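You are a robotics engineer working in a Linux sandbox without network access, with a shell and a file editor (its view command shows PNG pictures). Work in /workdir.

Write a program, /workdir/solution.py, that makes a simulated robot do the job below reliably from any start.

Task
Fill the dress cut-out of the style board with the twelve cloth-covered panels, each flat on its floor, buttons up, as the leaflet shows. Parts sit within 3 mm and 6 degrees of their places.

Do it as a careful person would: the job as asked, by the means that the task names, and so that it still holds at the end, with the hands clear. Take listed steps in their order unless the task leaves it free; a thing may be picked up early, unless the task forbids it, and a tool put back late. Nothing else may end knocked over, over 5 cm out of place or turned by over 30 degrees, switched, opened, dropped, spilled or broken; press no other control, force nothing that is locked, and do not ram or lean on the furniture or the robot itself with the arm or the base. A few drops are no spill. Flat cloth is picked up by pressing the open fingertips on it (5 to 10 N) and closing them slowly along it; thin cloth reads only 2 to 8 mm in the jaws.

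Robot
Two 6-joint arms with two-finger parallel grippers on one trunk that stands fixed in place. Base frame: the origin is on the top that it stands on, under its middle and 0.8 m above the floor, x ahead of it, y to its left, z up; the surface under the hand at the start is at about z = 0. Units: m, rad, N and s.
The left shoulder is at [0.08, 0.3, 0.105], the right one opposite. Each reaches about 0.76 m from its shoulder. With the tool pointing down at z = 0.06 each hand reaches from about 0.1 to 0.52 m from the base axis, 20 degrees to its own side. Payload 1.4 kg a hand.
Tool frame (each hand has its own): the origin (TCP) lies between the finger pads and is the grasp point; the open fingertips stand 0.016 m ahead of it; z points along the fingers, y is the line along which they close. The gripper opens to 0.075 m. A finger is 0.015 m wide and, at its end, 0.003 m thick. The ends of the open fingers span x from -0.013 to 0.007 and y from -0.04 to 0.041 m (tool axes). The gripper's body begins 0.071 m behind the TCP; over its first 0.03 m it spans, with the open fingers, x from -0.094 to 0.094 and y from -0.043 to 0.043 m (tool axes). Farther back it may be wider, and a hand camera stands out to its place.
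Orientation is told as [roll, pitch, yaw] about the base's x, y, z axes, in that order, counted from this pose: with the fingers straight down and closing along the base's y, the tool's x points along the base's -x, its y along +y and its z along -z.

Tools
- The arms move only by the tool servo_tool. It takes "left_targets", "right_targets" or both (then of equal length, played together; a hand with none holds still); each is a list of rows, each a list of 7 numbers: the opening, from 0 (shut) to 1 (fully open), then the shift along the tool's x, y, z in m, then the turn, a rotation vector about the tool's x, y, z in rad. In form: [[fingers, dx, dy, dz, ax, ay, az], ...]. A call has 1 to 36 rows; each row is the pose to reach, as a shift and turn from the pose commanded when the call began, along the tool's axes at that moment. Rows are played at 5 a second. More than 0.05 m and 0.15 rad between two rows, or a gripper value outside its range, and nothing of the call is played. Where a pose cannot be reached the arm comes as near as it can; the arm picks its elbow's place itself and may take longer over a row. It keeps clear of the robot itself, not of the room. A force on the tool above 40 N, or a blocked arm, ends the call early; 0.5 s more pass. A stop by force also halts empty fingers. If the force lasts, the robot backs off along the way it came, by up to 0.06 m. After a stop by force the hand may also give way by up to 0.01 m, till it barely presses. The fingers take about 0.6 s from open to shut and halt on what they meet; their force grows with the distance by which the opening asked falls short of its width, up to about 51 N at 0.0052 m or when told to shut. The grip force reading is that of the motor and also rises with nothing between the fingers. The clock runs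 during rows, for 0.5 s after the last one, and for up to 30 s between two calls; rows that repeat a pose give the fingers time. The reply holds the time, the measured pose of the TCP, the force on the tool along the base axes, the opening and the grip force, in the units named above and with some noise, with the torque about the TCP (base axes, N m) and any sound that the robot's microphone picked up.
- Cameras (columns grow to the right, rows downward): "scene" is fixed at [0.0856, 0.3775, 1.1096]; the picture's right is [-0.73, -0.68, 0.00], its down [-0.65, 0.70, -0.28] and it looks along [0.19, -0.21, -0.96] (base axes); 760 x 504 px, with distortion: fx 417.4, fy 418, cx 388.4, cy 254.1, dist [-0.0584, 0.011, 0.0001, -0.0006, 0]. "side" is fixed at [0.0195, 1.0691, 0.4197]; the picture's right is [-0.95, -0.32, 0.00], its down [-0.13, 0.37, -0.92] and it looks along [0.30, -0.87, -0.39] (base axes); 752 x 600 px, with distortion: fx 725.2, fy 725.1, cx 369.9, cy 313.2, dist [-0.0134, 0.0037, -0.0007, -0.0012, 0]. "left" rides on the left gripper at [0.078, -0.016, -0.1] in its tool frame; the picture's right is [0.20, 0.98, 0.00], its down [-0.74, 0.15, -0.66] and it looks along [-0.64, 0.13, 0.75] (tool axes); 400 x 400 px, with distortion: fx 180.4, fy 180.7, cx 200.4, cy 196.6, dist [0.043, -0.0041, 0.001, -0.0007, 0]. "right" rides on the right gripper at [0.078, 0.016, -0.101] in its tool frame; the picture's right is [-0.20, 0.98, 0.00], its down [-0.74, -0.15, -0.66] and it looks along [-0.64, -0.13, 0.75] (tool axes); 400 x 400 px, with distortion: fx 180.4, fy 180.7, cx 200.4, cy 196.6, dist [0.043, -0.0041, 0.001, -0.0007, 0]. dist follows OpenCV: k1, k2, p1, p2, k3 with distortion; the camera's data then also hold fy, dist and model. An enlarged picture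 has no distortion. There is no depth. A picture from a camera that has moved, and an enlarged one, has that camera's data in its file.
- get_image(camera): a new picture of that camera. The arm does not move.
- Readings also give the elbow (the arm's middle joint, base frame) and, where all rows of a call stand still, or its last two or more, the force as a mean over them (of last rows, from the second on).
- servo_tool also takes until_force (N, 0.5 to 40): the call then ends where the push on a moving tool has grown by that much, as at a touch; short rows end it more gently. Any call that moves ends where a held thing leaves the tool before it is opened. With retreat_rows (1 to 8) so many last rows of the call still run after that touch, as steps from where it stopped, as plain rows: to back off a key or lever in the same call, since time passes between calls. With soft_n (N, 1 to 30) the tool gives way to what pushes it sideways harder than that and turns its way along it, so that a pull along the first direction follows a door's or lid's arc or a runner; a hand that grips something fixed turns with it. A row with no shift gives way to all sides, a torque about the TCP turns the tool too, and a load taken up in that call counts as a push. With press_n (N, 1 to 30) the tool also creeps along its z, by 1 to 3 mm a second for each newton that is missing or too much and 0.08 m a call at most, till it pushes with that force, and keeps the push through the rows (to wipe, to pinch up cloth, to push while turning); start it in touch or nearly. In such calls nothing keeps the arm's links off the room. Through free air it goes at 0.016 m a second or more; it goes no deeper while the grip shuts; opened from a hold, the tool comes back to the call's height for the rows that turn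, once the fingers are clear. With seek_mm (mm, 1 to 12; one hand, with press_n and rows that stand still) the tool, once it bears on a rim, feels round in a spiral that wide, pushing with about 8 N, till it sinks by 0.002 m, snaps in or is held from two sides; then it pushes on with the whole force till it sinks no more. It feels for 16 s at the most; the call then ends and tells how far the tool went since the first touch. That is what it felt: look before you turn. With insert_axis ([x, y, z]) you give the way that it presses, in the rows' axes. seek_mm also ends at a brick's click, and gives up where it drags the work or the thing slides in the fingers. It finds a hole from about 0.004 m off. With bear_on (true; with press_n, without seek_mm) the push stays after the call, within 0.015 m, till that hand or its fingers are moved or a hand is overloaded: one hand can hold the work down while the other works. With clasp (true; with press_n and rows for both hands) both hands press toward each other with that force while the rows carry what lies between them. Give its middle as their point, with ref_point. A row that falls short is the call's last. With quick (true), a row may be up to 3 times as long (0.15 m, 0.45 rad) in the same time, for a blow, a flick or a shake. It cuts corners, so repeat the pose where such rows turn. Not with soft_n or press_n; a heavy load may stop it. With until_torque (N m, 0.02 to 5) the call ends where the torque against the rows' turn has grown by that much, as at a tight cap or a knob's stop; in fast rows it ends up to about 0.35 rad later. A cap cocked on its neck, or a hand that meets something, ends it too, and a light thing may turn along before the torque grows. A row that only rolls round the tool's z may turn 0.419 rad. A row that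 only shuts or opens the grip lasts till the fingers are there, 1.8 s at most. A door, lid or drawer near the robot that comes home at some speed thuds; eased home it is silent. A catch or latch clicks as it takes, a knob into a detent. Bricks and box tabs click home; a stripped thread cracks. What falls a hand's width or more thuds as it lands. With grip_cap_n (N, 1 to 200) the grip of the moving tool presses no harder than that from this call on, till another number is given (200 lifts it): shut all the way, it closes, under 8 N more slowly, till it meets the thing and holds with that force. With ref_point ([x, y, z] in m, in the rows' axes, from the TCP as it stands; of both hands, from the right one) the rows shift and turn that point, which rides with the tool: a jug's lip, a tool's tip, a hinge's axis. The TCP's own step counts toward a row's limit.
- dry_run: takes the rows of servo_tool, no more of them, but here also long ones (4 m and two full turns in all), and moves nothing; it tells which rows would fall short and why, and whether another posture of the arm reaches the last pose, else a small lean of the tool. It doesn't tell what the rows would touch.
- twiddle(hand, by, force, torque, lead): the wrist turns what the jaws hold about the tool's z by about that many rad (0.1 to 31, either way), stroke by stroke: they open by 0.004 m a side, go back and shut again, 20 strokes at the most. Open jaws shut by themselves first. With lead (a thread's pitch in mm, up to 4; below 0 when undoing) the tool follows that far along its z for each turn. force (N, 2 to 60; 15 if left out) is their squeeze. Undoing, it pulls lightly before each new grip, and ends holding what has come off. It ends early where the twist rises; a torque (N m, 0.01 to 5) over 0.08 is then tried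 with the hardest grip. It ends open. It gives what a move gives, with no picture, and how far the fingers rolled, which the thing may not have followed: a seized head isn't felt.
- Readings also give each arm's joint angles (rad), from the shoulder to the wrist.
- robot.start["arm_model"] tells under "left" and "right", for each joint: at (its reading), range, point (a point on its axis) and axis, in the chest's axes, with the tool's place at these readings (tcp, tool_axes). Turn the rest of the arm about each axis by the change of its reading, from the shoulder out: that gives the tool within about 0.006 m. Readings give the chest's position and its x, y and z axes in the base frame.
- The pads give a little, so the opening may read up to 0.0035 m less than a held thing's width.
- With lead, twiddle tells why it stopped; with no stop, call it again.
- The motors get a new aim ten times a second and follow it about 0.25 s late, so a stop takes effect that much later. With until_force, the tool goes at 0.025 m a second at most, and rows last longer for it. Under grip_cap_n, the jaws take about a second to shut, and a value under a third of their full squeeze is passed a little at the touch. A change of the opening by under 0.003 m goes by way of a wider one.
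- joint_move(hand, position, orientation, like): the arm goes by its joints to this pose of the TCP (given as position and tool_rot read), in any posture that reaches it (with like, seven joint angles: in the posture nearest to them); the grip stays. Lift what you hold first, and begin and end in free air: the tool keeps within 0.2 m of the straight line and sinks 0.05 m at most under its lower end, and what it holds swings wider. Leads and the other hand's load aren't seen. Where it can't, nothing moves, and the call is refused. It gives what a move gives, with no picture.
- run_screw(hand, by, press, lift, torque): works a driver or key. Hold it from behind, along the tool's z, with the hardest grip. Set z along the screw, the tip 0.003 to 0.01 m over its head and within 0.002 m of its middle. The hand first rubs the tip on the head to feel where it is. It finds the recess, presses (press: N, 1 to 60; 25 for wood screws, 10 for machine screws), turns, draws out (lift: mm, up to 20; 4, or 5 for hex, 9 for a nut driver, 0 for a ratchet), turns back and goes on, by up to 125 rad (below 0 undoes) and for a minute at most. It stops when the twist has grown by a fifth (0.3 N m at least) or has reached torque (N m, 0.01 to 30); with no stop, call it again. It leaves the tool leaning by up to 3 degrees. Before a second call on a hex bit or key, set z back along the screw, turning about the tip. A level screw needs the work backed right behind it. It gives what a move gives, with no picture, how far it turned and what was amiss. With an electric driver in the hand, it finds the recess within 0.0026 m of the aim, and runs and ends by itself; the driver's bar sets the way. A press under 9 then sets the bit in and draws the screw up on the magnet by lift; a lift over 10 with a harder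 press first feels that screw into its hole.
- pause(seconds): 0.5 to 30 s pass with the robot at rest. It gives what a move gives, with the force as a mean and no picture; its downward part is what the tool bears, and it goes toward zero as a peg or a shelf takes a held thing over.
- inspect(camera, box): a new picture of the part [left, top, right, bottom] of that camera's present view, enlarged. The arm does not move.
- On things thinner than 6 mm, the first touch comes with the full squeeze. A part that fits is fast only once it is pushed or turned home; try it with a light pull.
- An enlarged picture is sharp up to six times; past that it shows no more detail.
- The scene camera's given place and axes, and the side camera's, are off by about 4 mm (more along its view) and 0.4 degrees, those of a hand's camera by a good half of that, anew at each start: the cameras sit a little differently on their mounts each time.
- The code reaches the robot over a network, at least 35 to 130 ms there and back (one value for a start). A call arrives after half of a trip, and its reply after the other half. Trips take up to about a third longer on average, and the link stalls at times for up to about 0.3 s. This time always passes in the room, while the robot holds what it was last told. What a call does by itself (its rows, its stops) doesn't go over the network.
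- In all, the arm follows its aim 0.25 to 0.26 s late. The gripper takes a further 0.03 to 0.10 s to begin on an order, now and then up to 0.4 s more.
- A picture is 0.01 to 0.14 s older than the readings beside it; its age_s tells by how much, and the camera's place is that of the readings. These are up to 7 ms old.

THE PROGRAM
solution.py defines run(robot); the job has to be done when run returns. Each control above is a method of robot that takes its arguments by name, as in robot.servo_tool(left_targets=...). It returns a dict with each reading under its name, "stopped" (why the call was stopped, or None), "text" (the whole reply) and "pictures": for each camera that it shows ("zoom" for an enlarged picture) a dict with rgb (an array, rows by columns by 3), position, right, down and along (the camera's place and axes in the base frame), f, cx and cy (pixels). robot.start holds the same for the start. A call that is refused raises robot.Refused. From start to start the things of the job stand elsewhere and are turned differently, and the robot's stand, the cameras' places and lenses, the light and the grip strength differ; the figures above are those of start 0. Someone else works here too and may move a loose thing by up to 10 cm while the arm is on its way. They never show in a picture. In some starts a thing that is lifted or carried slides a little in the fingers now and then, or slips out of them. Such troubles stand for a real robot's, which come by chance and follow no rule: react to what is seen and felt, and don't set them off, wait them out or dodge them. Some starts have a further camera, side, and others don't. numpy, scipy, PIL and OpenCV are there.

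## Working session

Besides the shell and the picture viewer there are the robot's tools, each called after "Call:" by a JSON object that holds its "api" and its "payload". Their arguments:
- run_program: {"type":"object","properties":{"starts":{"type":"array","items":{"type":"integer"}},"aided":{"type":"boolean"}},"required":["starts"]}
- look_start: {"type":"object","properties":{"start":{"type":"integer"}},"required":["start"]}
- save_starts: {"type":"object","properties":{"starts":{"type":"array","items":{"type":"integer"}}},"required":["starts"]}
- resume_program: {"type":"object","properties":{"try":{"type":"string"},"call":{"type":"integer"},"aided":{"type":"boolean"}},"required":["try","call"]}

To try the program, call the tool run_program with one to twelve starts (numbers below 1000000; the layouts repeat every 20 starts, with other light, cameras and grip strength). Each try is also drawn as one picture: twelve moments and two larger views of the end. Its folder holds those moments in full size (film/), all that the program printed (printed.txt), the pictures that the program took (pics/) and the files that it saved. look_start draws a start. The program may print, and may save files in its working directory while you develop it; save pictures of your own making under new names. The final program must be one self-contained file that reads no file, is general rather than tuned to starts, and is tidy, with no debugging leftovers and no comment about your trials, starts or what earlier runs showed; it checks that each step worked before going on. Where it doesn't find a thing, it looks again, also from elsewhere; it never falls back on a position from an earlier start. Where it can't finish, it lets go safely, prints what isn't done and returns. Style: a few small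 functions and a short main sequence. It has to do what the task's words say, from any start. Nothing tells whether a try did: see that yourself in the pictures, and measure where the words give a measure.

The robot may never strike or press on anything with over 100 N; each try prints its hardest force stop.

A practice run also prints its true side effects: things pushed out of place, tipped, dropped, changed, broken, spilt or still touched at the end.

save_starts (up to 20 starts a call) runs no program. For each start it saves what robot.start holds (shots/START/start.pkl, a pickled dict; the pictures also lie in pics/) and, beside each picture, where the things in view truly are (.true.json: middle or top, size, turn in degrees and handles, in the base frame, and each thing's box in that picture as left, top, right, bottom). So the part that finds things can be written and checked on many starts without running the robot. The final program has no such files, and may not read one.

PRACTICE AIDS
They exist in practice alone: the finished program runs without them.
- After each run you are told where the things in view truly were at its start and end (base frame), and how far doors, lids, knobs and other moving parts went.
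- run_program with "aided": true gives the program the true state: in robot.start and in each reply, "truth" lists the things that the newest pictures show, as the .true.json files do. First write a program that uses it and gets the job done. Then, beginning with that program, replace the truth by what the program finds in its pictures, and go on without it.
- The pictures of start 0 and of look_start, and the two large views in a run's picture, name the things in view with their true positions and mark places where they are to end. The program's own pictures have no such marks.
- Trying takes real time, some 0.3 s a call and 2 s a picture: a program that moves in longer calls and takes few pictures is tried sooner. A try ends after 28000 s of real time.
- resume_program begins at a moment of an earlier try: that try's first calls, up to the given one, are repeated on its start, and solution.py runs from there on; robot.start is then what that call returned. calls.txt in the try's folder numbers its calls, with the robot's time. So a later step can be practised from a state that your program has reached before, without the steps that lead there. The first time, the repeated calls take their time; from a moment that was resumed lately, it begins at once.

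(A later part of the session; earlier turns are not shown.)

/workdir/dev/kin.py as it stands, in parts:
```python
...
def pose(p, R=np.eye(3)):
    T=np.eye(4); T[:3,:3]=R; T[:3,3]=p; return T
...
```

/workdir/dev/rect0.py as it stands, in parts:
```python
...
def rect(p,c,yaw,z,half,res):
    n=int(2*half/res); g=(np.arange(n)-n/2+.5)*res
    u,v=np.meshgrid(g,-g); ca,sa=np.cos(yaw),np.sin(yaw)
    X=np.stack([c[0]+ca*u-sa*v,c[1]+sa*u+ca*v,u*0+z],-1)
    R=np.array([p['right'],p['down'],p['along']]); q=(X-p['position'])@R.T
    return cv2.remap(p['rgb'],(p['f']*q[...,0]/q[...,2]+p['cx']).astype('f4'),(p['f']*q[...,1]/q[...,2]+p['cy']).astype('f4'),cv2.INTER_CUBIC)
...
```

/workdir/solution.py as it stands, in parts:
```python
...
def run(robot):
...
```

Call:
{"api": "run_program", "payload": {"starts": [15,18,4,2], "aided": true}}

```text
start 15: the program ran to its end; ended at 214 s after 93 calls; force stops 0; side effects: none; picture: runs/006_start15/film.png
truly, at the start (base frame, m): dress style board middle [0.332, 0.21, 0.011], turned -90.0 degrees; pink bodice panel middle [0.426, 0.008, 0.024], turned -84.0 degrees; yellow bodice panel middle [0.414, 0.582, 0.015], turned 88.0 degrees; green sleeve panel middle [0.329, -0.075, 0.024], turned -55.0 degrees; blue sleeve panel middle [0.333, 0.497, 0.024], turned -115.0 degrees; purple waistband panel middle [0.26, 0.411, 0.024], turned -29.0 degrees; orange peplum panel middle [0.43, -0.078, 0.024], turned -10.0 degrees; teal peplum panel middle [0.127, 0.424, 0.015], turned -166.0 degrees; blue gore panel middle [0.23, -0.082, 0.024], turned -100.0 degrees; red gore panel middle [0.495, -0.224, 0.015], turned 94.0 degrees; green gore panel middle [0.439, 0.406, 0.024], turned -85.0 degrees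; yellow flounce panel middle [0.424, 0.498, 0.024], turned -5.0 degrees; pink flounce panel middle [0.228, 0.006, 0.024], turned 174.0 degrees; yellow tailor chalk middle [0.326, -0.312, 0.004], turned -70.0 degrees; first panel board middle [0.332, 0.457, 0.007], turned -90.0 degrees; pattern weight middle [0.33, -0.43, 0.02], turned -90.0 degrees
truly, at the end (base frame, m): dress style board middle [0.332, 0.21, 0.011], turned -90.0 degrees; pink bodice panel middle [0.426, 0.008, 0.024], turned -84.0 degrees; yellow bodice panel middle [0.414, 0.582, 0.015], turned 88.0 degrees; green sleeve panel middle [0.329, -0.075, 0.024], turned -55.0 degrees; blue sleeve panel middle [0.333, 0.497, 0.024], turned -115.0 degrees; purple waistband panel middle [0.26, 0.411, 0.024], turned -29.0 degrees; orange peplum panel middle [0.43, -0.078, 0.024], turned -10.0 degrees; teal peplum panel middle [0.127, 0.424, 0.015], turned -166.0 degrees; blue gore panel middle [0.23, -0.082, 0.024], turned -100.0 degrees; red gore panel middle [0.495, -0.224, 0.015], turned 94.0 degrees; green gore panel middle [0.439, 0.406, 0.024], turned -85.0 degrees; yellow flounce panel middle [0.424, 0.498, 0.024], turned -5.0 degrees; pink flounce panel middle [0.228, 0.006, 0.024], turned 174.0 degrees; yellow tailor chalk middle [0.326, -0.312, 0.004], turned -70.0 degrees; style board leaflet middle [0.622, 0.21, 0.133], turned -90.0 degrees; second panel board middle [0.332, -0.037, 0.007], turned -90.0 degrees

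start 18: the program ran to its end; ended at 179 s after 85 calls; force stops 0; side effects: none; picture: runs/006_start18/film.png
truly, at the start (base frame, m): dress style board middle [0.332, 0.06, 0.011], turned -90.0 degrees; pink bodice panel middle [0.426, -0.142, 0.024], turned -84.0 degrees; yellow bodice panel middle [0.24, 0.26, 0.024], turned -98.0 degrees; green sleeve panel middle [0.333, -0.244, 0.024], turned 33.0 degrees; blue sleeve panel middle [0.333, 0.347, 0.024], turned -115.0 degrees; purple waistband panel middle [0.141, 0.234, 0.015], turned 59.0 degrees; orange peplum panel middle [0.48, -0.3, 0.015], turned -41.0 degrees; teal peplum panel middle [0.216, 0.448, 0.015], turned 146.0 degrees; blue gore panel middle [0.208, -0.243, 0.024], turned -176.0 degrees; red gore panel middle [0.325, -0.14, 0.024], turned -78.0 degrees; green gore panel middle [0.44, 0.256, 0.024], turned -85.0 degrees; yellow flounce panel middle [0.424, 0.348, 0.024], turned -5.0 degrees; pink flounce panel middle [0.228, -0.144, 0.024], turned 174.0 degrees; first panel board middle [0.332, 0.307, 0.007], turned -90.0 degrees; second panel board middle [0.332, -0.187, 0.007], turned -90.0 degrees; yellow tailor chalk middle [0.326, -0.462, 0.004], turned -70.0 degrees
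truly, at the end (base frame, m): dress style board middle [0.332, 0.06, 0.011], turned -90.0 degrees; pink bodice panel middle [0.426, -0.142, 0.024], turned -84.0 degrees; yellow bodice panel middle [0.24, 0.26, 0.024], turned -98.0 degrees; green sleeve panel middle [0.333, -0.244, 0.024], turned 33.0 degrees; blue sleeve panel middle [0.333, 0.347, 0.024], turned -115.0 degrees; purple waistband panel middle [0.141, 0.234, 0.015], turned 59.0 degrees; orange peplum panel middle [0.48, -0.3, 0.015], turned -41.0 degrees; teal peplum panel middle [0.216, 0.448, 0.015], turned 146.0 degrees; blue gore panel middle [0.208, -0.243, 0.024], turned -176.0 degrees; red gore panel middle [0.325, -0.14, 0.024], turned -78.0 degrees; green gore panel middle [0.44, 0.256, 0.024], turned -85.0 degrees; yellow flounce panel middle [0.419, 0.317, 0.024], turned -1.0 degrees; pink flounce panel middle [0.228, -0.144, 0.024], turned 174.0 degrees; second panel board middle [0.332, -0.187, 0.007], turned -90.0 degrees; yellow tailor chalk middle [0.326, -0.462, 0.004], turned -70.0 degrees; pattern weight middle [0.33, -0.58, 0.02], turned -90.0 degrees

start 4: the program ran to its end; ended at 207 s after 95 calls; force stops 0; side effects: none; picture: runs/006_start4/film.png
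truly, at the start (base frame, m): dress style board middle [0.332, 0.11, 0.011], turned -90.0 degrees; pink bodice panel middle [0.426, -0.092, 0.024], turned -84.0 degrees; yellow bodice panel middle [0.24, 0.31, 0.024], turned -98.0 degrees; green sleeve panel middle [0.288, -0.191, 0.024], turned -27.0 degrees; blue sleeve panel middle [0.333, 0.397, 0.024], turned -115.0 degrees; purple waistband panel middle [0.34, 0.307, 0.024], turned -10.0 degrees; orange peplum panel middle [0.43, -0.178, 0.024], turned -10.0 degrees; teal peplum panel middle [0.246, 0.422, 0.024], turned 3.0 degrees; blue gore panel middle [0.5, -0.287, 0.015], turned -155.0 degrees; red gore panel middle [0.325, -0.09, 0.024], turned -78.0 degrees; green gore panel middle [0.455, 0.325, 0.024], turned -90.0 degrees; yellow flounce panel middle [0.424, 0.398, 0.024], turned -5.0 degrees; pink flounce panel middle [0.228, -0.094, 0.024], turned 174.0 degrees; first panel board middle [0.332, 0.357, 0.007], turned -90.0 degrees; yellow tailor chalk middle [0.326, -0.412, 0.004], turned -70.0 degrees; second panel board middle [0.332, -0.137, 0.007], turned -90.0 degrees
truly, at the end (base frame, m): dress style board middle [0.332, 0.11, 0.011], turned -90.0 degrees; pink bodice panel middle [0.426, -0.092, 0.024], turned -84.0 degrees; yellow bodice panel middle [0.24, 0.31, 0.024], turned -98.0 degrees; green sleeve panel middle [0.288, -0.191, 0.024], turned -27.0 degrees; blue sleeve panel middle [0.333, 0.397, 0.024], turned -115.0 degrees; purple waistband panel middle [0.34, 0.307, 0.024], turned -10.0 degrees; orange peplum panel middle [0.43, -0.178, 0.024], turned -10.0 degrees; teal peplum panel middle [0.246, 0.422, 0.024], turned 3.0 degrees; blue gore panel middle [0.5, -0.287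, 0.015], turned -155.0 degrees; red gore panel middle [0.325, -0.09, 0.024], turned -78.0 degrees; green gore panel middle [0.455, 0.325, 0.024], turned -90.0 degrees; yellow flounce panel middle [0.424, 0.398, 0.024], turned -5.0 degrees; pink flounce panel middle [0.228, -0.094, 0.024], turned 174.0 degrees; style board leaflet middle [0.622, 0.11, 0.133], turned -90.0 degrees; second panel board middle [0.332, -0.137, 0.007], turned -90.0 degrees; first panel board middle [0.332, 0.357, 0.007], turned -90.0 degrees

start 2: the program ran to its end; ended at 217 s after 97 calls; force stops 0; side effects: none; picture: runs/006_start2/film.png
truly, at the start (base frame, m): dress style board middle [0.382, 0.11, 0.011], turned -90.0 degrees; pink bodice panel middle [0.476, -0.092, 0.024], turned -84.0 degrees; yellow bodice panel middle [0.29, 0.31, 0.024], turned -98.0 degrees; green sleeve panel middle [0.379, -0.175, 0.024], turned -55.0 degrees; blue sleeve panel middle [0.333, 0.484, 0.015], turned -124.0 degrees; purple waistband panel middle [0.674, 0.417, 0.015], turned 37.0 degrees; orange peplum panel middle [0.44, -0.31, 0.015], turned 137.0 degrees; teal peplum panel middle [0.276, 0.396, 0.024], turned -165.0 degrees; blue gore panel middle [0.28, -0.182, 0.024], turned -100.0 degrees; red gore panel middle [0.375, -0.09, 0.024], turned -78.0 degrees; green gore panel middle [0.489, 0.306, 0.024], turned -85.0 degrees; yellow flounce panel middle [0.474, 0.398, 0.024], turned -5.0 degrees; pink flounce panel middle [0.278, -0.094, 0.024], turned 174.0 degrees; first panel board middle [0.382, 0.357, 0.007], turned -90.0 degrees; yellow tailor chalk middle [0.376, -0.412, 0.004], turned -70.0 degrees; second panel board middle [0.382, -0.137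, 0.007], turned -90.0 degrees
truly, at the end (base frame, m): dress style board middle [0.337, 0.093, 0.011], turned -90.0 degrees; pink bodice panel middle [0.476, -0.092, 0.024], turned -84.0 degrees; yellow bodice panel middle [0.29, 0.31, 0.024], turned -98.0 degrees; green sleeve panel middle [0.379, -0.175, 0.024], turned -55.0 degrees; blue sleeve panel middle [0.333, 0.484, 0.015], turned -124.0 degrees; purple waistband panel middle [0.674, 0.417, 0.015], turned 37.0 degrees; orange peplum panel middle [0.44, -0.31, 0.015], turned 137.0 degrees; teal peplum panel middle [0.276, 0.396, 0.024], turned -165.0 degrees; blue gore panel middle [0.28, -0.182, 0.024], turned -100.0 degrees; red gore panel middle [0.375, -0.09, 0.024], turned -78.0 degrees; green gore panel middle [0.489, 0.306, 0.024], turned -85.0 degrees; yellow flounce panel middle [0.474, 0.398, 0.024], turned -5.0 degrees; pink flounce panel middle [0.278, -0.094, 0.024], turned 174.0 degrees; yellow tailor chalk middle [0.376, -0.412, 0.004], turned -70.0 degrees; second panel board middle [0.382, -0.137, 0.007], turned -90.0 degrees; pattern weight middle [0.38, -0.53, 0.02], turned -90.0 degrees
```

```bash
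cd /workdir; cat > dev/v1.py <<'E'
import sys,glob; sys.path.insert(0,'dev')
from rect0 import *
ims=[]
for f in sorted(glob.glob('runs/006*/zooms.pkl')):
    D=pickle.load(open(f,'rb')); print(f,len(D))
    for n in ('yellow bodice panel','blue sleeve panel','red gore panel'):
        d=[d for d in D if d[0]==n and d[1]=='scene'][0]; t=d[2]
        ims.append(rect(d[3],t['centre'],np.radians(t['yaw']),t['foot_top_z'][0]+.014,.055,.11/260))
    H=[d for d in D if d[1] in('left','right')]
    ims+=[cv2.resize(d[3]['rgb'],(260,260),interpolation=cv2.INTER_AREA) for d in (H[0],H[7],H[15])]
cv2.imwrite('pics/a.png',np.vstack([np.hstack([cv2.resize(x,(260,260)) for x in ims[i:i+6]]) for i in range(0,len(ims),6)])[...,::-1])
E
python3 dev/v1.py
```

```text
runs/006_start15/zooms.pkl 51
runs/006_start18/zooms.pkl 48
runs/006_start2/zooms.pkl 52
runs/006_start4/zooms.pkl 52
```

View /workdir/pics/a.png

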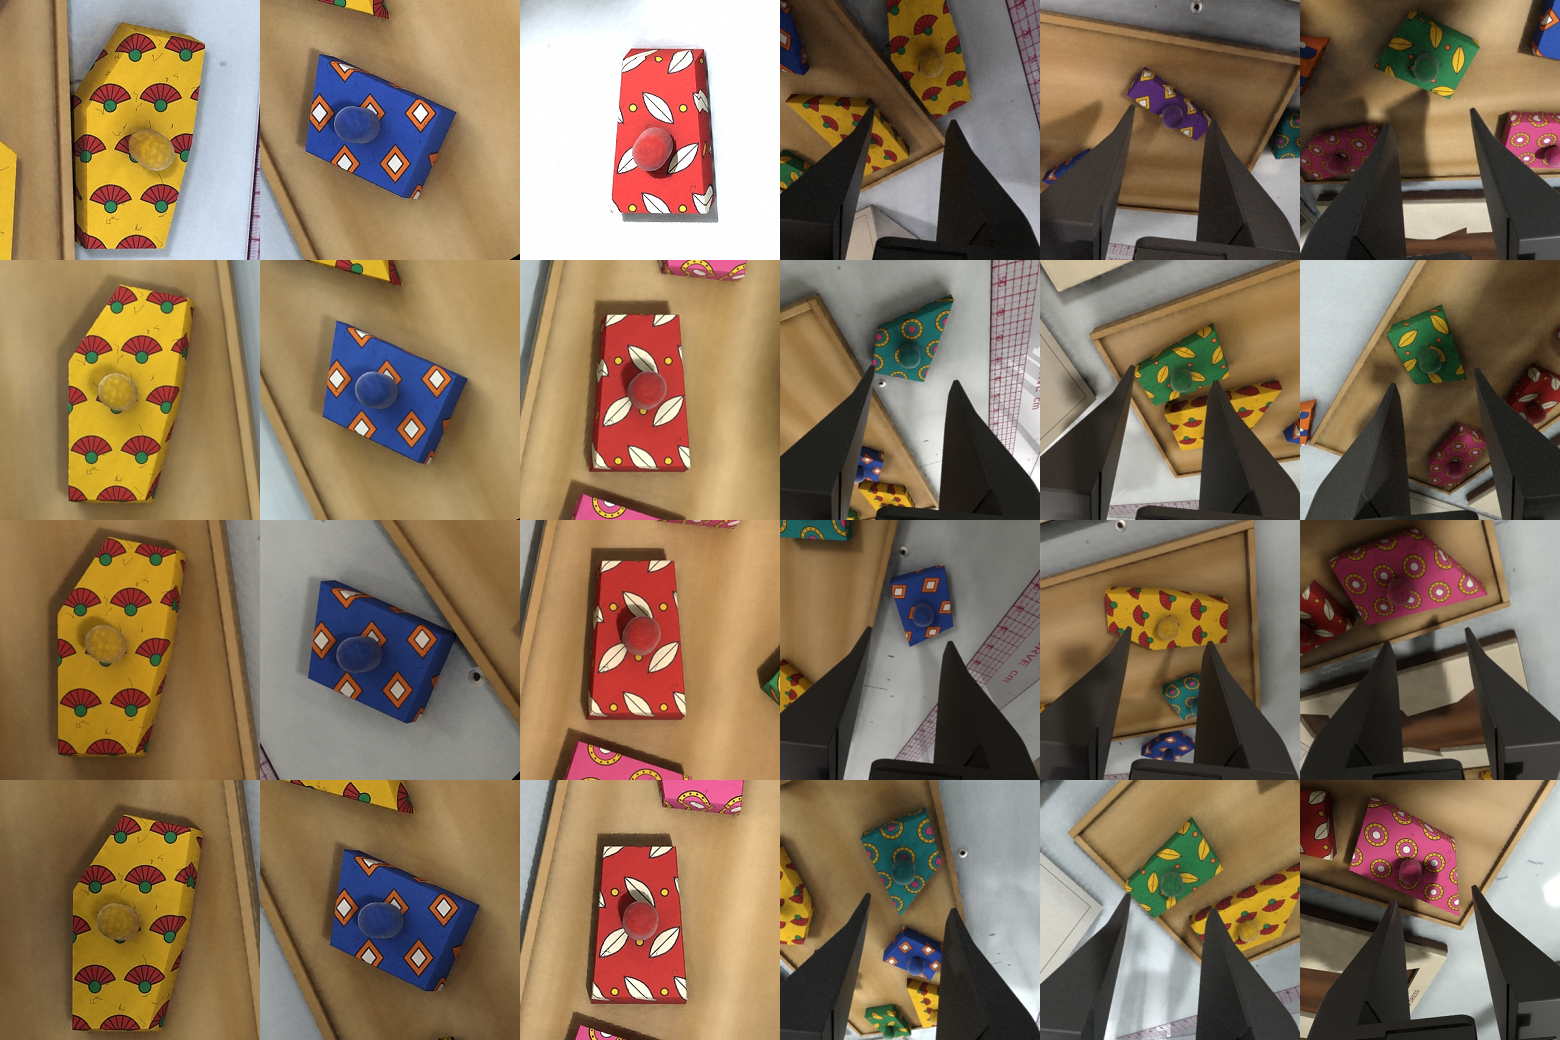

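```bash
cd /workdir
cat > dev/tex0.py <<'E'
import sys,glob; sys.path.insert(0,'dev')
from rect0 import *
def mir(P): return [(-u,v) for u,v in P][::-1]
bod=[(0,45),(34,45),(46,90),(52,133),(22,139),(0,107)]; slv=[(46,90),(88,71),(105,109),(52,133)]
pep=[(0,-21),(68,-21),(34,24),(0,24)]; gor=[(20,-87),(60,-87),(52,-21),(17,-21)]; flo=[(0,-139),(96,-139),(60,-87),(0,-87)]
POLY={'pink bodice':mir(bod),'yellow bodice':bod,'green sleeve':mir(slv),'blue sleeve':slv,'purple waistband':[(-34,24),(34,24),(34,46),(-34,46)],'orange peplum':mir(pep),'teal peplum':pep,'blue gore':mir(gor),'red gore':[(-21,-87),(21,-87),(17,-21),(-17,-21)],'green gore':gor,'yellow flounce':mir(flo),'pink flounce':flo}
if __name__=='__main__':
  D=[d+(f,) for f in sorted(glob.glob('runs/006*/zooms.pkl')) for d in pickle.load(open(f,'rb'))]
  res=.15; N=720; out={}
  for n,P in POLY.items():
    P=np.array(P,float); P-=(P.max(0)+P.min(0))/2
    ims=[]
    for d in D:
        if d[0]==n+' panel' and d[1]=='scene':
            t=d[2]; ims.append(rect(d[3],t['centre'],np.radians(t['yaw']),t['foot_top_z'][0]+.014,.05401,.00015))
    out[n]=ims
  sel=[out[n][1][110:610,110:610] for n in ('pink flounce','teal peplum','yellow flounce','green gore','red gore','blue gore')]
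  cv2.imwrite('pics/a.png',np.vstack([np.hstack(sel[:3]),np.hstack(sel[3:])])[...,::-1])
E
python3 dev/tex0.py
```

```text
(no output)
```

View /workdir/pics/a.png

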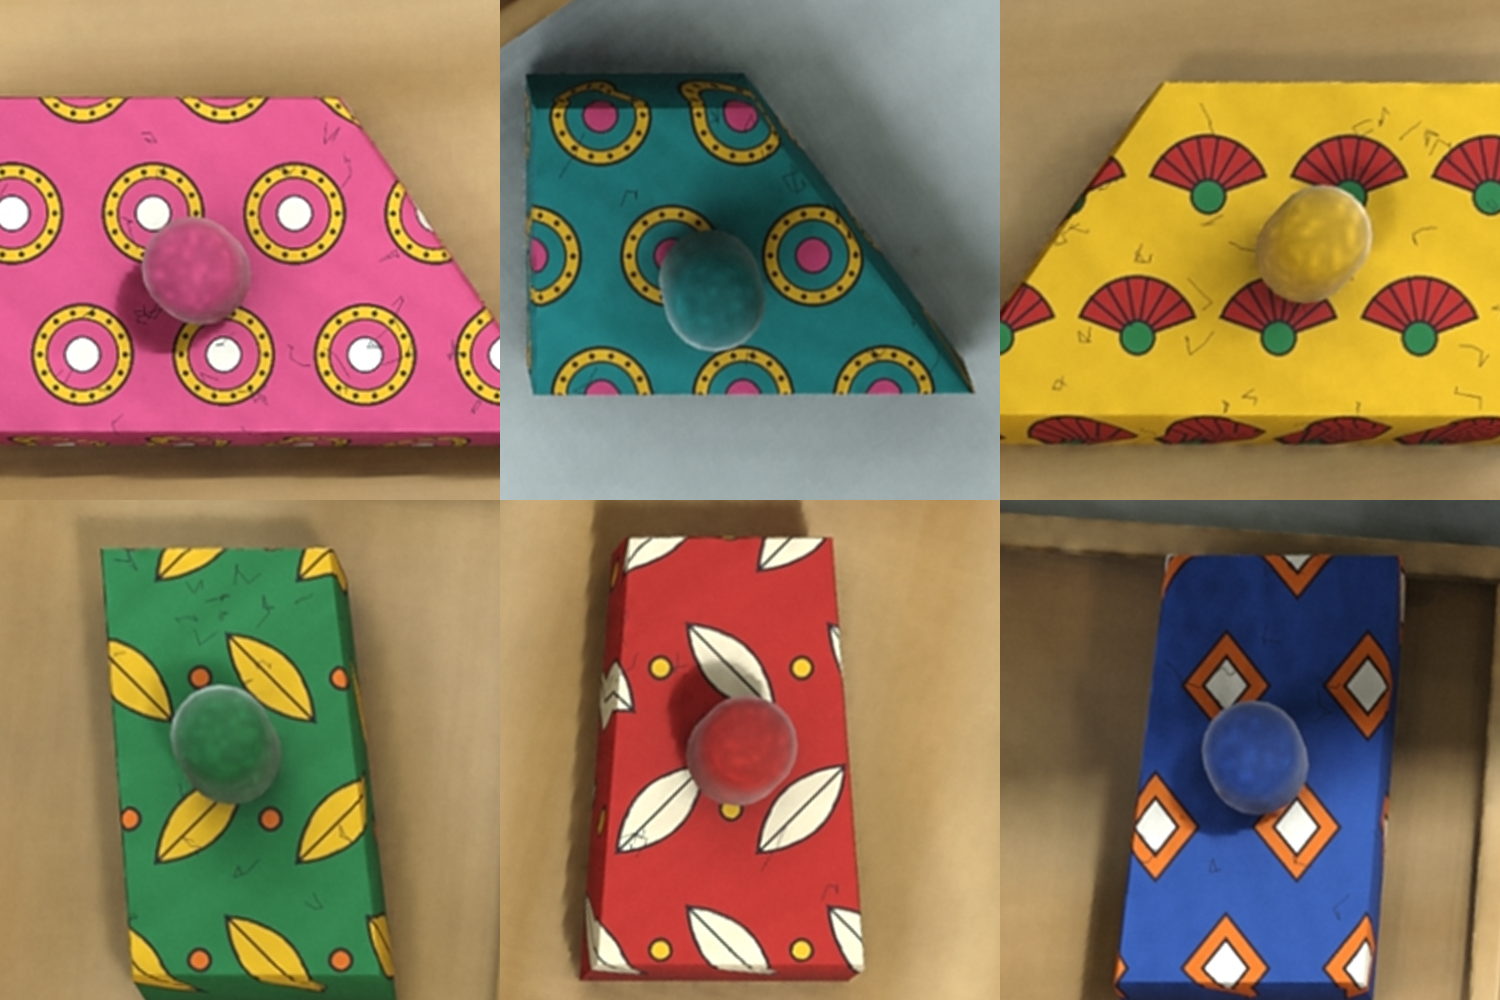

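```bash
cd /workdir; cat > dev/tex1.py <<'E'
import sys,glob; sys.path.insert(0,'dev')
from kin import *
from tex0 import POLY
np.set_printoptions(precision=3,suppress=True,linewidth=200)
COL=dict(pink=(228,90,146),yellow=(228,186,35),green=(40,135,75),blue=(40,72,170),purple=(95,45,135),orange=(228,108,35),teal=(25,135,135),red=(195,40,45),white=(238,235,220),ink=(50,40,40))
CLOTH=dict(pink=('ring','yellow','white'),teal=('ring','yellow','pink'),yellow=('fan','red','green'),orange=('fan','blue','white'),green=('leaf','yellow','orange'),red=('leaf','white','yellow'),blue=('diamond','orange','white'),purple=('diamond','yellow','white'))
MOT=dict(ring=[.18,7.5,5.05,2.5],fan=[.18,9.3,70,2.5,.12,0],leaf=[.18,9.1,3.2,1.55,.12,45,0,0,0,0],diamond=[.18,6.1,8.05,3.2,4.25])
PITCH=21.25
def cloth(colour,u,v,res,m=None,col=COL):
    kind,a,b=CLOTH[colour]; m=MOT[kind] if m is None else m
    row=np.round(v/PITCH); y=v-row*PITCH; x=(u+(row+1)*PITCH/2)%PITCH-PITCH/2
    img=np.zeros(u.shape+(3,),'f4')+col[colour]
    def paint(d,c):
        w=np.clip(.5-d/res,0,1)[...,None]; img[:]=img*(1-w)+w*np.array(col[c])
    def shape(d,c): paint(d,c); paint(abs(d)-m[0],'ink')
    if kind=='ring':
        r=np.hypot(x,y); shape(r-m[1],a); shape(r-m[2],colour); shape(r-m[3],b)
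        an=(np.arctan2(y,x)+np.pi/14)%(np.pi/7)-np.pi/14; paint(np.hypot(r-6.3,r*an)-.45,'ink')
    if kind=='fan':
        y=y+3; r=np.hypot(x,y); an=abs(np.arctan2(x,y)); d=np.maximum(r-m[1],r*(an-np.radians(m[2]))); shape(d,a)
        s=np.radians(m[2])*2/7; paint(np.maximum(d,r*abs(an%s-s/2)-m[4]),'ink'); shape(np.hypot(x,y-m[5])-m[3],b)
    if kind=='leaf':
        sg=1-2*(row%2); c,s=np.cos(np.radians(m[5])),np.sin(np.radians(m[5]))*sg
        xx,yy=x-m[8]*sg,y-m[9]*sg
        p,q=c*xx+s*yy,c*yy-s*xx; d=(abs(q)-m[2]*(1-(p/m[1])**2))/np.hypot(1,2*m[2]*p/m[1]**2); shape(d,a); paint(np.maximum(d,abs(q)-m[4]),'ink'); shape(np.hypot(abs(x-m[6])-PITCH/2,y-m[7])-m[3],b)
    if kind=='diamond':
        for w,h,c in ((m[1],m[2],a),(m[3],m[4],b)): shape((abs(x)*h+abs(y)*w-w*h)/np.hypot(w,h),c)
    return img
HALF=56
def grid(res):
    g=np.arange(-HALF,HALF+res/2,res); return np.meshgrid(g,g)
def inside(P,u,v):
    e=np.roll(P,-1,0)-P; n=np.c_[-e[:,1],e[:,0]]/np.hypot(*e.T)[:,None]
    return np.min([(u-p[0])*k[0]+(v-p[1])*k[1] for p,k in zip(P,n)],0)
def cam(p): return pose(p['position'],Rot.from_matrix(np.array([p['right'],p['down'],p['along']]).T).as_matrix())
def Kof(p): return np.array([[p['f'],0,p['cx']],[0,p.get('fy',p['f']),p['cy']],[0,0,1]])
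def warp(p,T,res,img=None):
    M=np.linalg.inv(cam(p))@T; H=Kof(p)@M[:3,[0,1,3]]@np.array([[res/1e3,0,-HALF/1e3],[0,res/1e3,-HALF/1e3],[0,0,1]]); n=len(np.arange(-HALF,HALF+res/2,res))
    return cv2.warpPerspective(p['rgb'].astype('f4') if img is None else img,H,(n,n),flags=cv2.WARP_INVERSE_MAP|cv2.INTER_LINEAR)
def chroma(im): return (im/(im.sum(-1,keepdims=True)+20)).astype('f4')
def vis(p,T,P,res,edge=1.2):
    u,v=grid(res); C=(np.linalg.inv(T)@cam(p))[:3,3]*1e3
    m=inside(P,u,v)>edge
    for h in (0,5,10,15): m&=np.hypot(u+(C[0]-u)*h/C[2]-P.c[0],v+(C[1]-v)*h/C[2]-P.c[1])>9
    if 'free' not in p:
        f=cv2.GaussianBlur(p['rgb'].astype('f4'),(0,0),1); dark=((f.max(2)-f.min(2)<.33*f.max(2)+2)&(f.max(2)<75)).astype('u1')
        p['free']=1-cv2.dilate(cv2.morphologyEx(dark,cv2.MORPH_OPEN,np.ones((9,9))),np.ones((9,9))).astype('f4')
    return m&(warp(p,T,res,p['free'])>.99)
MIX=(np.eye(3)-.5/3).astype('f4')
def feat(im,m,s,res):
    m=m.astype('f4')[...,None]; b=lambda a,s: cv2.GaussianBlur(a*m,(0,0),s/res)/(cv2.GaussianBlur(m,(0,0),s/res)[...,None]+1e-6)
    f=np.log(b(im,s)+.12*im[m[...,0]>0].mean())@MIX
    return f-b(f,3*s+.5)
def align(p,T,P,tex,prior=(1e-2,)*6):
    T0=T
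    for res,s,its in ((.5,1.5,5),(.5,.8,4),(.25,.45,4)):
        u,v=grid(res); tm=tex(u,v,res).astype('f4')
        for it in range(its):
            m=vis(p,T,P,res)
            if m.sum()*res*res<200: return T,0
            a,b=feat(tm,m,np.hypot(s,.25),res),feat(warp(p,T,res),m,s,res); b*=a[m].std()/b[m].std()
            gy,gx=np.gradient((a+b)/2,res,axis=(0,1)); m=cv2.erode(m.astype('u1'),np.ones((3,3)))>0
            C=(np.linalg.inv(T)@cam(p))[:3,3]*1e3; x,y=u[m][:,None],v[m][:,None]; gx,gy=gx[m],gy[m]; gz=(gx*(x-C[0])+gy*(y-C[1]))/C[2]
            J=np.stack([gx,gy,gz,gz*y,-gz*x,gy*x-gx*y],-1); r=(a-b)[m]; e=(r*r).sum(1); w=1/(1+e/(3*e.mean()))
            J=(J*w[:,None,None]).reshape(-1,6); r=(r*w[:,None]).ravel(); k=res*res/(8*s*s)/r.var()
            D=np.linalg.inv(T)@T0; d0=np.r_[D[:3,3]*1e3,Rot.from_matrix(D[:3,:3]).as_rotvec()]; W=np.diag(np.square(prior))
            d=np.linalg.solve(J.T@J*k+W,J.T@r*k+W@d0); T=T@pose(d[:3]/1e3,Rot.from_rotvec(d[3:]).as_matrix())
    return T,np.corrcoef(a[m].ravel(),b[m].ravel())[0,1]
def coarse(p,T,P,tex,angles,span):
    global HALF
    best=(-1,)
    u,v=grid(.25); tm=chroma(cv2.GaussianBlur(tex(u,v,.25).astype('f4'),(0,0),3))[::4,::4].copy()
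    q=dict(p); q['free']=np.ones(p['rgb'].shape[:2],'f4'); m=vis(q,T,P,1).astype('f4')
    for a in angles:
        Ta=T@pose([0,0,0],Rot.from_euler('z',a,degrees=True).as_matrix())
        HALF+=span; im=chroma(cv2.GaussianBlur(warp(p,Ta,.5),(0,0),1.4))[::2,::2].copy(); HALF-=span
        s=np.nan_to_num(cv2.matchTemplate(im,tm,cv2.TM_CCOEFF_NORMED,mask=m),posinf=0,neginf=0); s[s>1]=0; j,i=np.unravel_index(s.argmax(),s.shape)
        if s[j,i]>best[0]: best=(s[j,i],Ta@pose([(i-span)/1e3,(j-span)/1e3,0]))
    return best
class Poly(np.ndarray): pass
def mk(P):
    P=np.array(P,float); M=cv2.moments(P.astype('f4')); Q=P.view(Poly); Q.c=np.array([M['m10'],M['m01']])/M['m00']; return Q
if __name__=='__main__':
  D=[d[:4]+(f,) for f in sorted(glob.glob('runs/006*/zooms.pkl')) for d in pickle.load(open(f,'rb'))]
  OUT={}
  for n,P in POLY.items():
    P=np.array(P,float); P=mk(P-(P.max(0)+P.min(0))/2); c=n.split()[0]
    V=[d for d in D if d[0]==n+' panel']
    T0=lambda t: pose([*t['centre'][:2],t['foot_top_z'][0]+.014],Rot.from_euler('z',t['yaw'],degrees=True).as_matrix())
    offs=[]
    for d in V:
        if d[1]!='scene': continue
        T=T0(d[2]); im=chroma(warp(d[3],T,.5)); u,v=grid(.5); base=chroma(np.array(COL[c],'f4'))
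        like=np.exp(-((im-base)**2).sum(-1)/.08**2); like=cv2.morphologyEx(like,cv2.MORPH_CLOSE,np.ones((35,35)))
        mm=(inside(P,u,v)>0).astype('f4'); s=cv2.matchTemplate(np.pad(like,40),mm,cv2.TM_CCORR); j,i=np.unravel_index(s.argmax(),s.shape); T=T@pose([(i-40)/2e3,(j-40)/2e3,0])
        im=chroma(warp(d[3],T,.5)); m=vis(d[3],T,P,.5,4).astype('f4')
        g=np.arange(-HALF,HALF+43,.5); big=chroma(cloth(c,*np.meshgrid(g,g),.5))
        s=cv2.matchTemplate(big,im,cv2.TM_CCOEFF_NORMED,mask=m)[:,:43]; j,i=np.unravel_index(s.argmax(),s.shape); offs.append((i/2,j/2))
    res=[]
    for o in offs:
        tex=lambda u,v,r: cloth(c,u+o[0],v+o[1],r)
        res.append(np.mean([coarse(d[3],T0(d[2]),P,tex,[0],20)[0] for d in V if d[1]=='scene']))
    o=offs[np.argmax(res)]; tex=lambda u,v,r: cloth(c,u+o[0],v+o[1],r)
    L=[]
    for d in V:
        sc,T=coarse(d[3],T0(d[2]),P,tex,[0] if d[1]=='scene' else [-4,0,4],20)
        T,q=align(d[3],T,P,tex,(.01,.01,.01,200,200,1) if d[1]=='scene' else (.01,.01,.01,1,1,1)); L.append((d,T,sc,q))
    print(n,o,np.array([l[2] for l in L]).round(2),np.array([l[3] for l in L]).round(2),flush=True)
    OUT[n]=(np.array(P),o,L)
  pickle.dump(OUT,open('dev/al1.pkl','wb'))
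E
time python3 dev/tex1.py
```

```text
pink bodice (np.float64(16.5), np.float64(4.0)) [0.92 0.29 0.48 0.96 0.8  0.7  0.95 0.6  0.62 0.93 0.74 0.76] [0.93 0.91 0.91 0.94 0.88 0.86 0.94 0.85 0.89 0.92 0.86 0.86]
yellow bodice (np.float64(17.0), np.float64(23.5)) [0.82 0.5  0.69 0.97 0.98 0.87 0.88 0.96] [0.81 0.76 0.72 0.94 0.94 0.83 0.85 0.93]
green sleeve (np.float64(19.0), np.float64(37.0)) [0.94 0.88 0.88 0.95 0.91 0.91 0.94 0.83 0.81 0.95 0.9  0.88] [0.85 0.79 0.8  0.86 0.74 0.8  0.86 0.74 0.77 0.86 0.79 0.78]
blue sleeve (np.float64(13.0), np.float64(16.5)) [0.98 0.91 0.85 0.98 0.88 0.92 0.96 0.95 0.94 0.98 0.9  0.9 ] [0.96 0.92 0.92 0.96 0.93 0.94 0.96 0.93 0.92 0.96 0.92 0.94]
purple waistband (np.float64(9.5), np.float64(12.5)) [0.97 0.93 0.9  0.99 0.98 0.95 0.89 0.91] [0.96 0.93 0.92 0.96 0.96 0.95 0.94 0.94]
orange peplum (np.float64(17.0), np.float64(19.5)) [0.98 0.95 0.96 0.98 0.94 0.96 0.93 0.8  0.9  0.97 0.94 0.92] [0.94 0.91 0.91 0.97 0.91 0.89 0.94 0.82 0.92 0.94 0.92 0.9 ]
teal peplum (np.float64(13.5), np.float64(1.0)) [0.99 0.96 0.91 0.91 0.99 0.91 0.94 0.88 0.82 0.82] [0.97 0.98 0.97 0.97 0.98 0.97 0.96 0.95 0.96 0.95]
blue gore (np.float64(3.5), np.float64(29.0)) [0.98 0.91 0.89 0.97 0.97 0.84 0.84 0.96 0.89 0.86] [0.95 0.94 0.92 0.96 0.96 0.92 0.91 0.95 0.93 0.88]
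red gore (np.float64(10.0), np.float64(7.0)) [0.9  0.78 0.76 0.95 0.91 0.88 0.96 0.8  0.8  0.95 0.87 0.88] [0.81 0.74 0.78 0.87 0.83 0.82 0.86 0.81 0.84 0.86 0.84 0.84]
green gore (np.float64(7.5), np.float64(7.0)) [0.98 0.87 0.79 0.97 0.9  0.93 0.95 0.88 0.89 0.96 0.91 0.9 ] [0.88 0.82 0.75 0.89 0.83 0.81 0.88 0.78 0.8  0.87 0.83 0.83]
yellow flounce (np.float64(15.0), np.float64(8.0)) [0.96 0.82 0.8  0.97 0.38 0.41 0.97 0.86 0.88 0.97 0.85 0.84] [0.94 0.79 0.81 0.94 0.44 0.5  0.94 0.81 0.81 0.92 0.83 0.86]
pink flounce (np.float64(16.5), np.float64(34.0)) [0.96 0.66 0.31 0.98 0.7  0.69 0.96 0.55 0.49 0.92 0.88 0.82] [0.94 0.9  0.51 0.96 0.91 0.89 0.95 0.89 0.91 0.93 0.88 0.88]
real	1m17.572s
user	1m34.038s
sys	0m4.891s
```

```bash
cd /workdir; cat > dev/tex2.py <<'E'
from tex1 import *
import tex1, warnings; warnings.simplefilter('ignore')
from scipy.optimize import least_squares
OUT=pickle.load(open('dev/al1.pkl','rb'))
for rnd in range(2):
    MED={}
    for n,(P,o,L) in OUT.items():
        P=mk(P); st=[]; c=n.split()[0]
        u,v=grid(.2); tm=cloth(c,u+o[0],v+o[1],.2)
        for d,T,sc,q in L:
            if q<.7 or d[1]!='scene': continue
            m=vis(d[3],T,P,.2,-1); im=warp(d[3],T,.2); im*=tm[m].mean()/im[m].mean(); im[~m]=np.nan; st.append(im)
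        MED[n]=np.nanmean(st,0)
    if rnd==1: break
    for kind in MOT:
        names=[n for n in OUT if CLOTH[n.split()[0]][0]==kind]; u,v=grid(.2); pre=[]
        for n in names:
            m=(inside(OUT[n][0],u,v)>2)&np.isfinite(MED[n][...,0]); ys,xs=np.where(m); sl=np.s_[ys.min():ys.max(),xs.min():xs.max()]
            pre.append((n,m[sl],feat(np.nan_to_num(MED[n][sl]),m[sl],.25,.2),u[sl]+OUT[n][1][0],v[sl]+OUT[n][1][1]))
        def f(x):
            R=[]
            for k,(n,m,b,uu,vv) in enumerate(pre):
                a=feat(cloth(n.split()[0],uu+x[-1-2*k],vv+x[-2-2*k],.2,x).astype('f4'),m,.34,.2)[m]; R.append((a/a.std()-b[m]/b[m].std()).ravel())
            return np.concatenate(R).astype(float)
        x=np.r_[MOT[kind],np.zeros(6)]
        for it in range(8):
            r=f(x); J=np.array([(f(x+.03*e)-r)/.03 for e in np.eye(len(x))]).T; x=x-np.linalg.solve(J.T@J+10*np.eye(len(x)),J.T@r)
        print(kind,x,r.std()); MOT[kind]=list(x[:-6])
    for n,(P,o,L) in OUT.items():
        c=n.split()[0]; tex=lambda u,v,r: cloth(c,u+o[0],v+o[1],r)
        L[:]=[(d,*(lambda a:(a[0],sc,a[1]))(align(d[3],T,mk(P),tex,(.01,.01,.01,200,200,1) if d[1]=='scene' else (.01,.01,.01,1,1,1)))) for d,T,sc,q in L if q>.6]
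        print(n,np.array([l[3] for l in L]).round(2))
pickle.dump((OUT,MOT,MED),open('dev/al2.pkl','wb'))
ims=[]
for n in ('pink flounce','yellow flounce','green gore','red gore'):
    o=OUT[n][1]; u,v=grid(.2); ims.append(np.vstack([np.nan_to_num(MED[n])[::-1][110:450,110:450],cloth(n.split()[0],u+o[0],v+o[1],.2)[::-1][110:450,110:450]]))
cv2.imwrite('pics/a.png',np.hstack(ims)[...,::-1])
E
time PYTHONPATH=dev python3 dev/tex2.py
```

```text
Traceback (most recent call last):
  File "/workdir/dev/tex2.py", line 1, in <module>
    from tex1 import *
  File "/workdir/dev/tex1.py", line 2, in <module>
    from kin import *
  File "/workdir/dev/kin.py", line 1, in <module>
    import numpy as np, cv2, pickle
ModuleNotFoundError: No module named 'cv2'

real	0m0.115s
user	0m0.148s
sys	0m0.019s
```

View /workdir/pics/a.png

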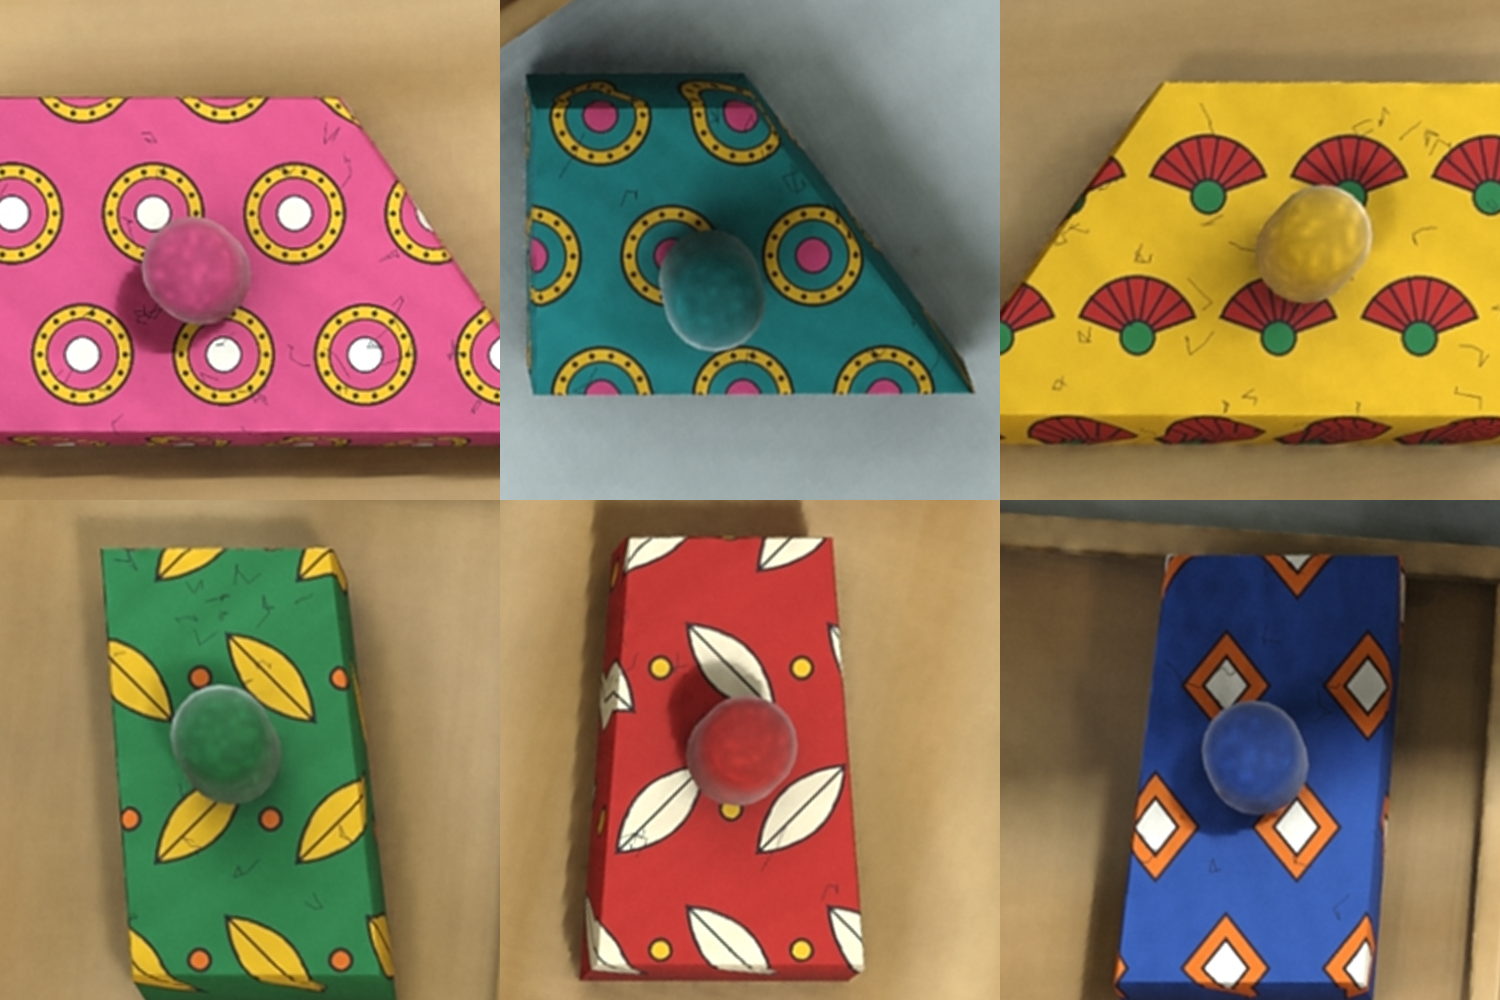

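```bash
cd /workdir; time python3 dev/tex2.py
```

```text
ring [ 0.318  7.497  5.243  2.711 -0.013 -0.009  0.018 -0.004  0.009 -0.01 ] 0.36923244513483466
fan [ 0.299  9.238 68.855  2.525  0.185  0.218  0.071  0.009  0.015  0.018  0.077 -0.004] 0.5156490489546368
leaf [ 0.321  9.283  3.855  1.604  0.221 45.009  0.011 -0.012  0.006 -0.001  0.045  0.066  0.026  0.088 -0.005  0.021] 0.4223297810148799
diamond [ 0.352  6.51   8.142  3.386  4.253  0.068  0.003 -0.063  0.01  -0.004  0.07 ] 0.24647411815167083
pink bodice [0.95 0.92 0.92 0.96 0.88 0.87 0.95 0.86 0.89 0.94 0.87 0.87]
yellow bodice [0.82 0.76 0.72 0.95 0.95 0.82 0.84 0.94]
green sleeve [0.94 0.9  0.9  0.96 0.85 0.91 0.96 0.86 0.88 0.95 0.91 0.89]
blue sleeve [0.99 0.95 0.95 0.99 0.96 0.97 0.99 0.96 0.96 0.99 0.95 0.97]
purple waistband [0.98 0.95 0.94 0.99 0.98 0.98 0.96 0.96]
orange peplum [0.96 0.92 0.92 0.98 0.92 0.9  0.94 0.84 0.93 0.95 0.93 0.91]
teal peplum [0.99 0.99 0.98 0.98 0.99 0.97 0.96 0.96 0.96 0.96]
blue gore [0.98 0.97 0.94 0.98 0.98 0.95 0.94 0.98 0.96 0.91]
red gore [0.86 0.81 0.86 0.96 0.92 0.89 0.95 0.91 0.92 0.94 0.91 0.91]
green gore [0.97 0.92 0.85 0.97 0.91 0.9  0.97 0.87 0.89 0.96 0.91 0.92]
yellow flounce [0.95 0.79 0.81 0.94 0.94 0.81 0.8  0.93 0.83 0.86]
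pink flounce [0.96 0.91 0.97 0.91 0.89 0.96 0.89 0.91 0.95 0.89 0.89][ WARN:0@74.143] global loadsave.cpp:1063 imwrite_ Unsupported depth image for selected encoder is fallbacked to CV_8U.

real	1m14.329s
user	1m37.310s
sys	0m1.355s
```

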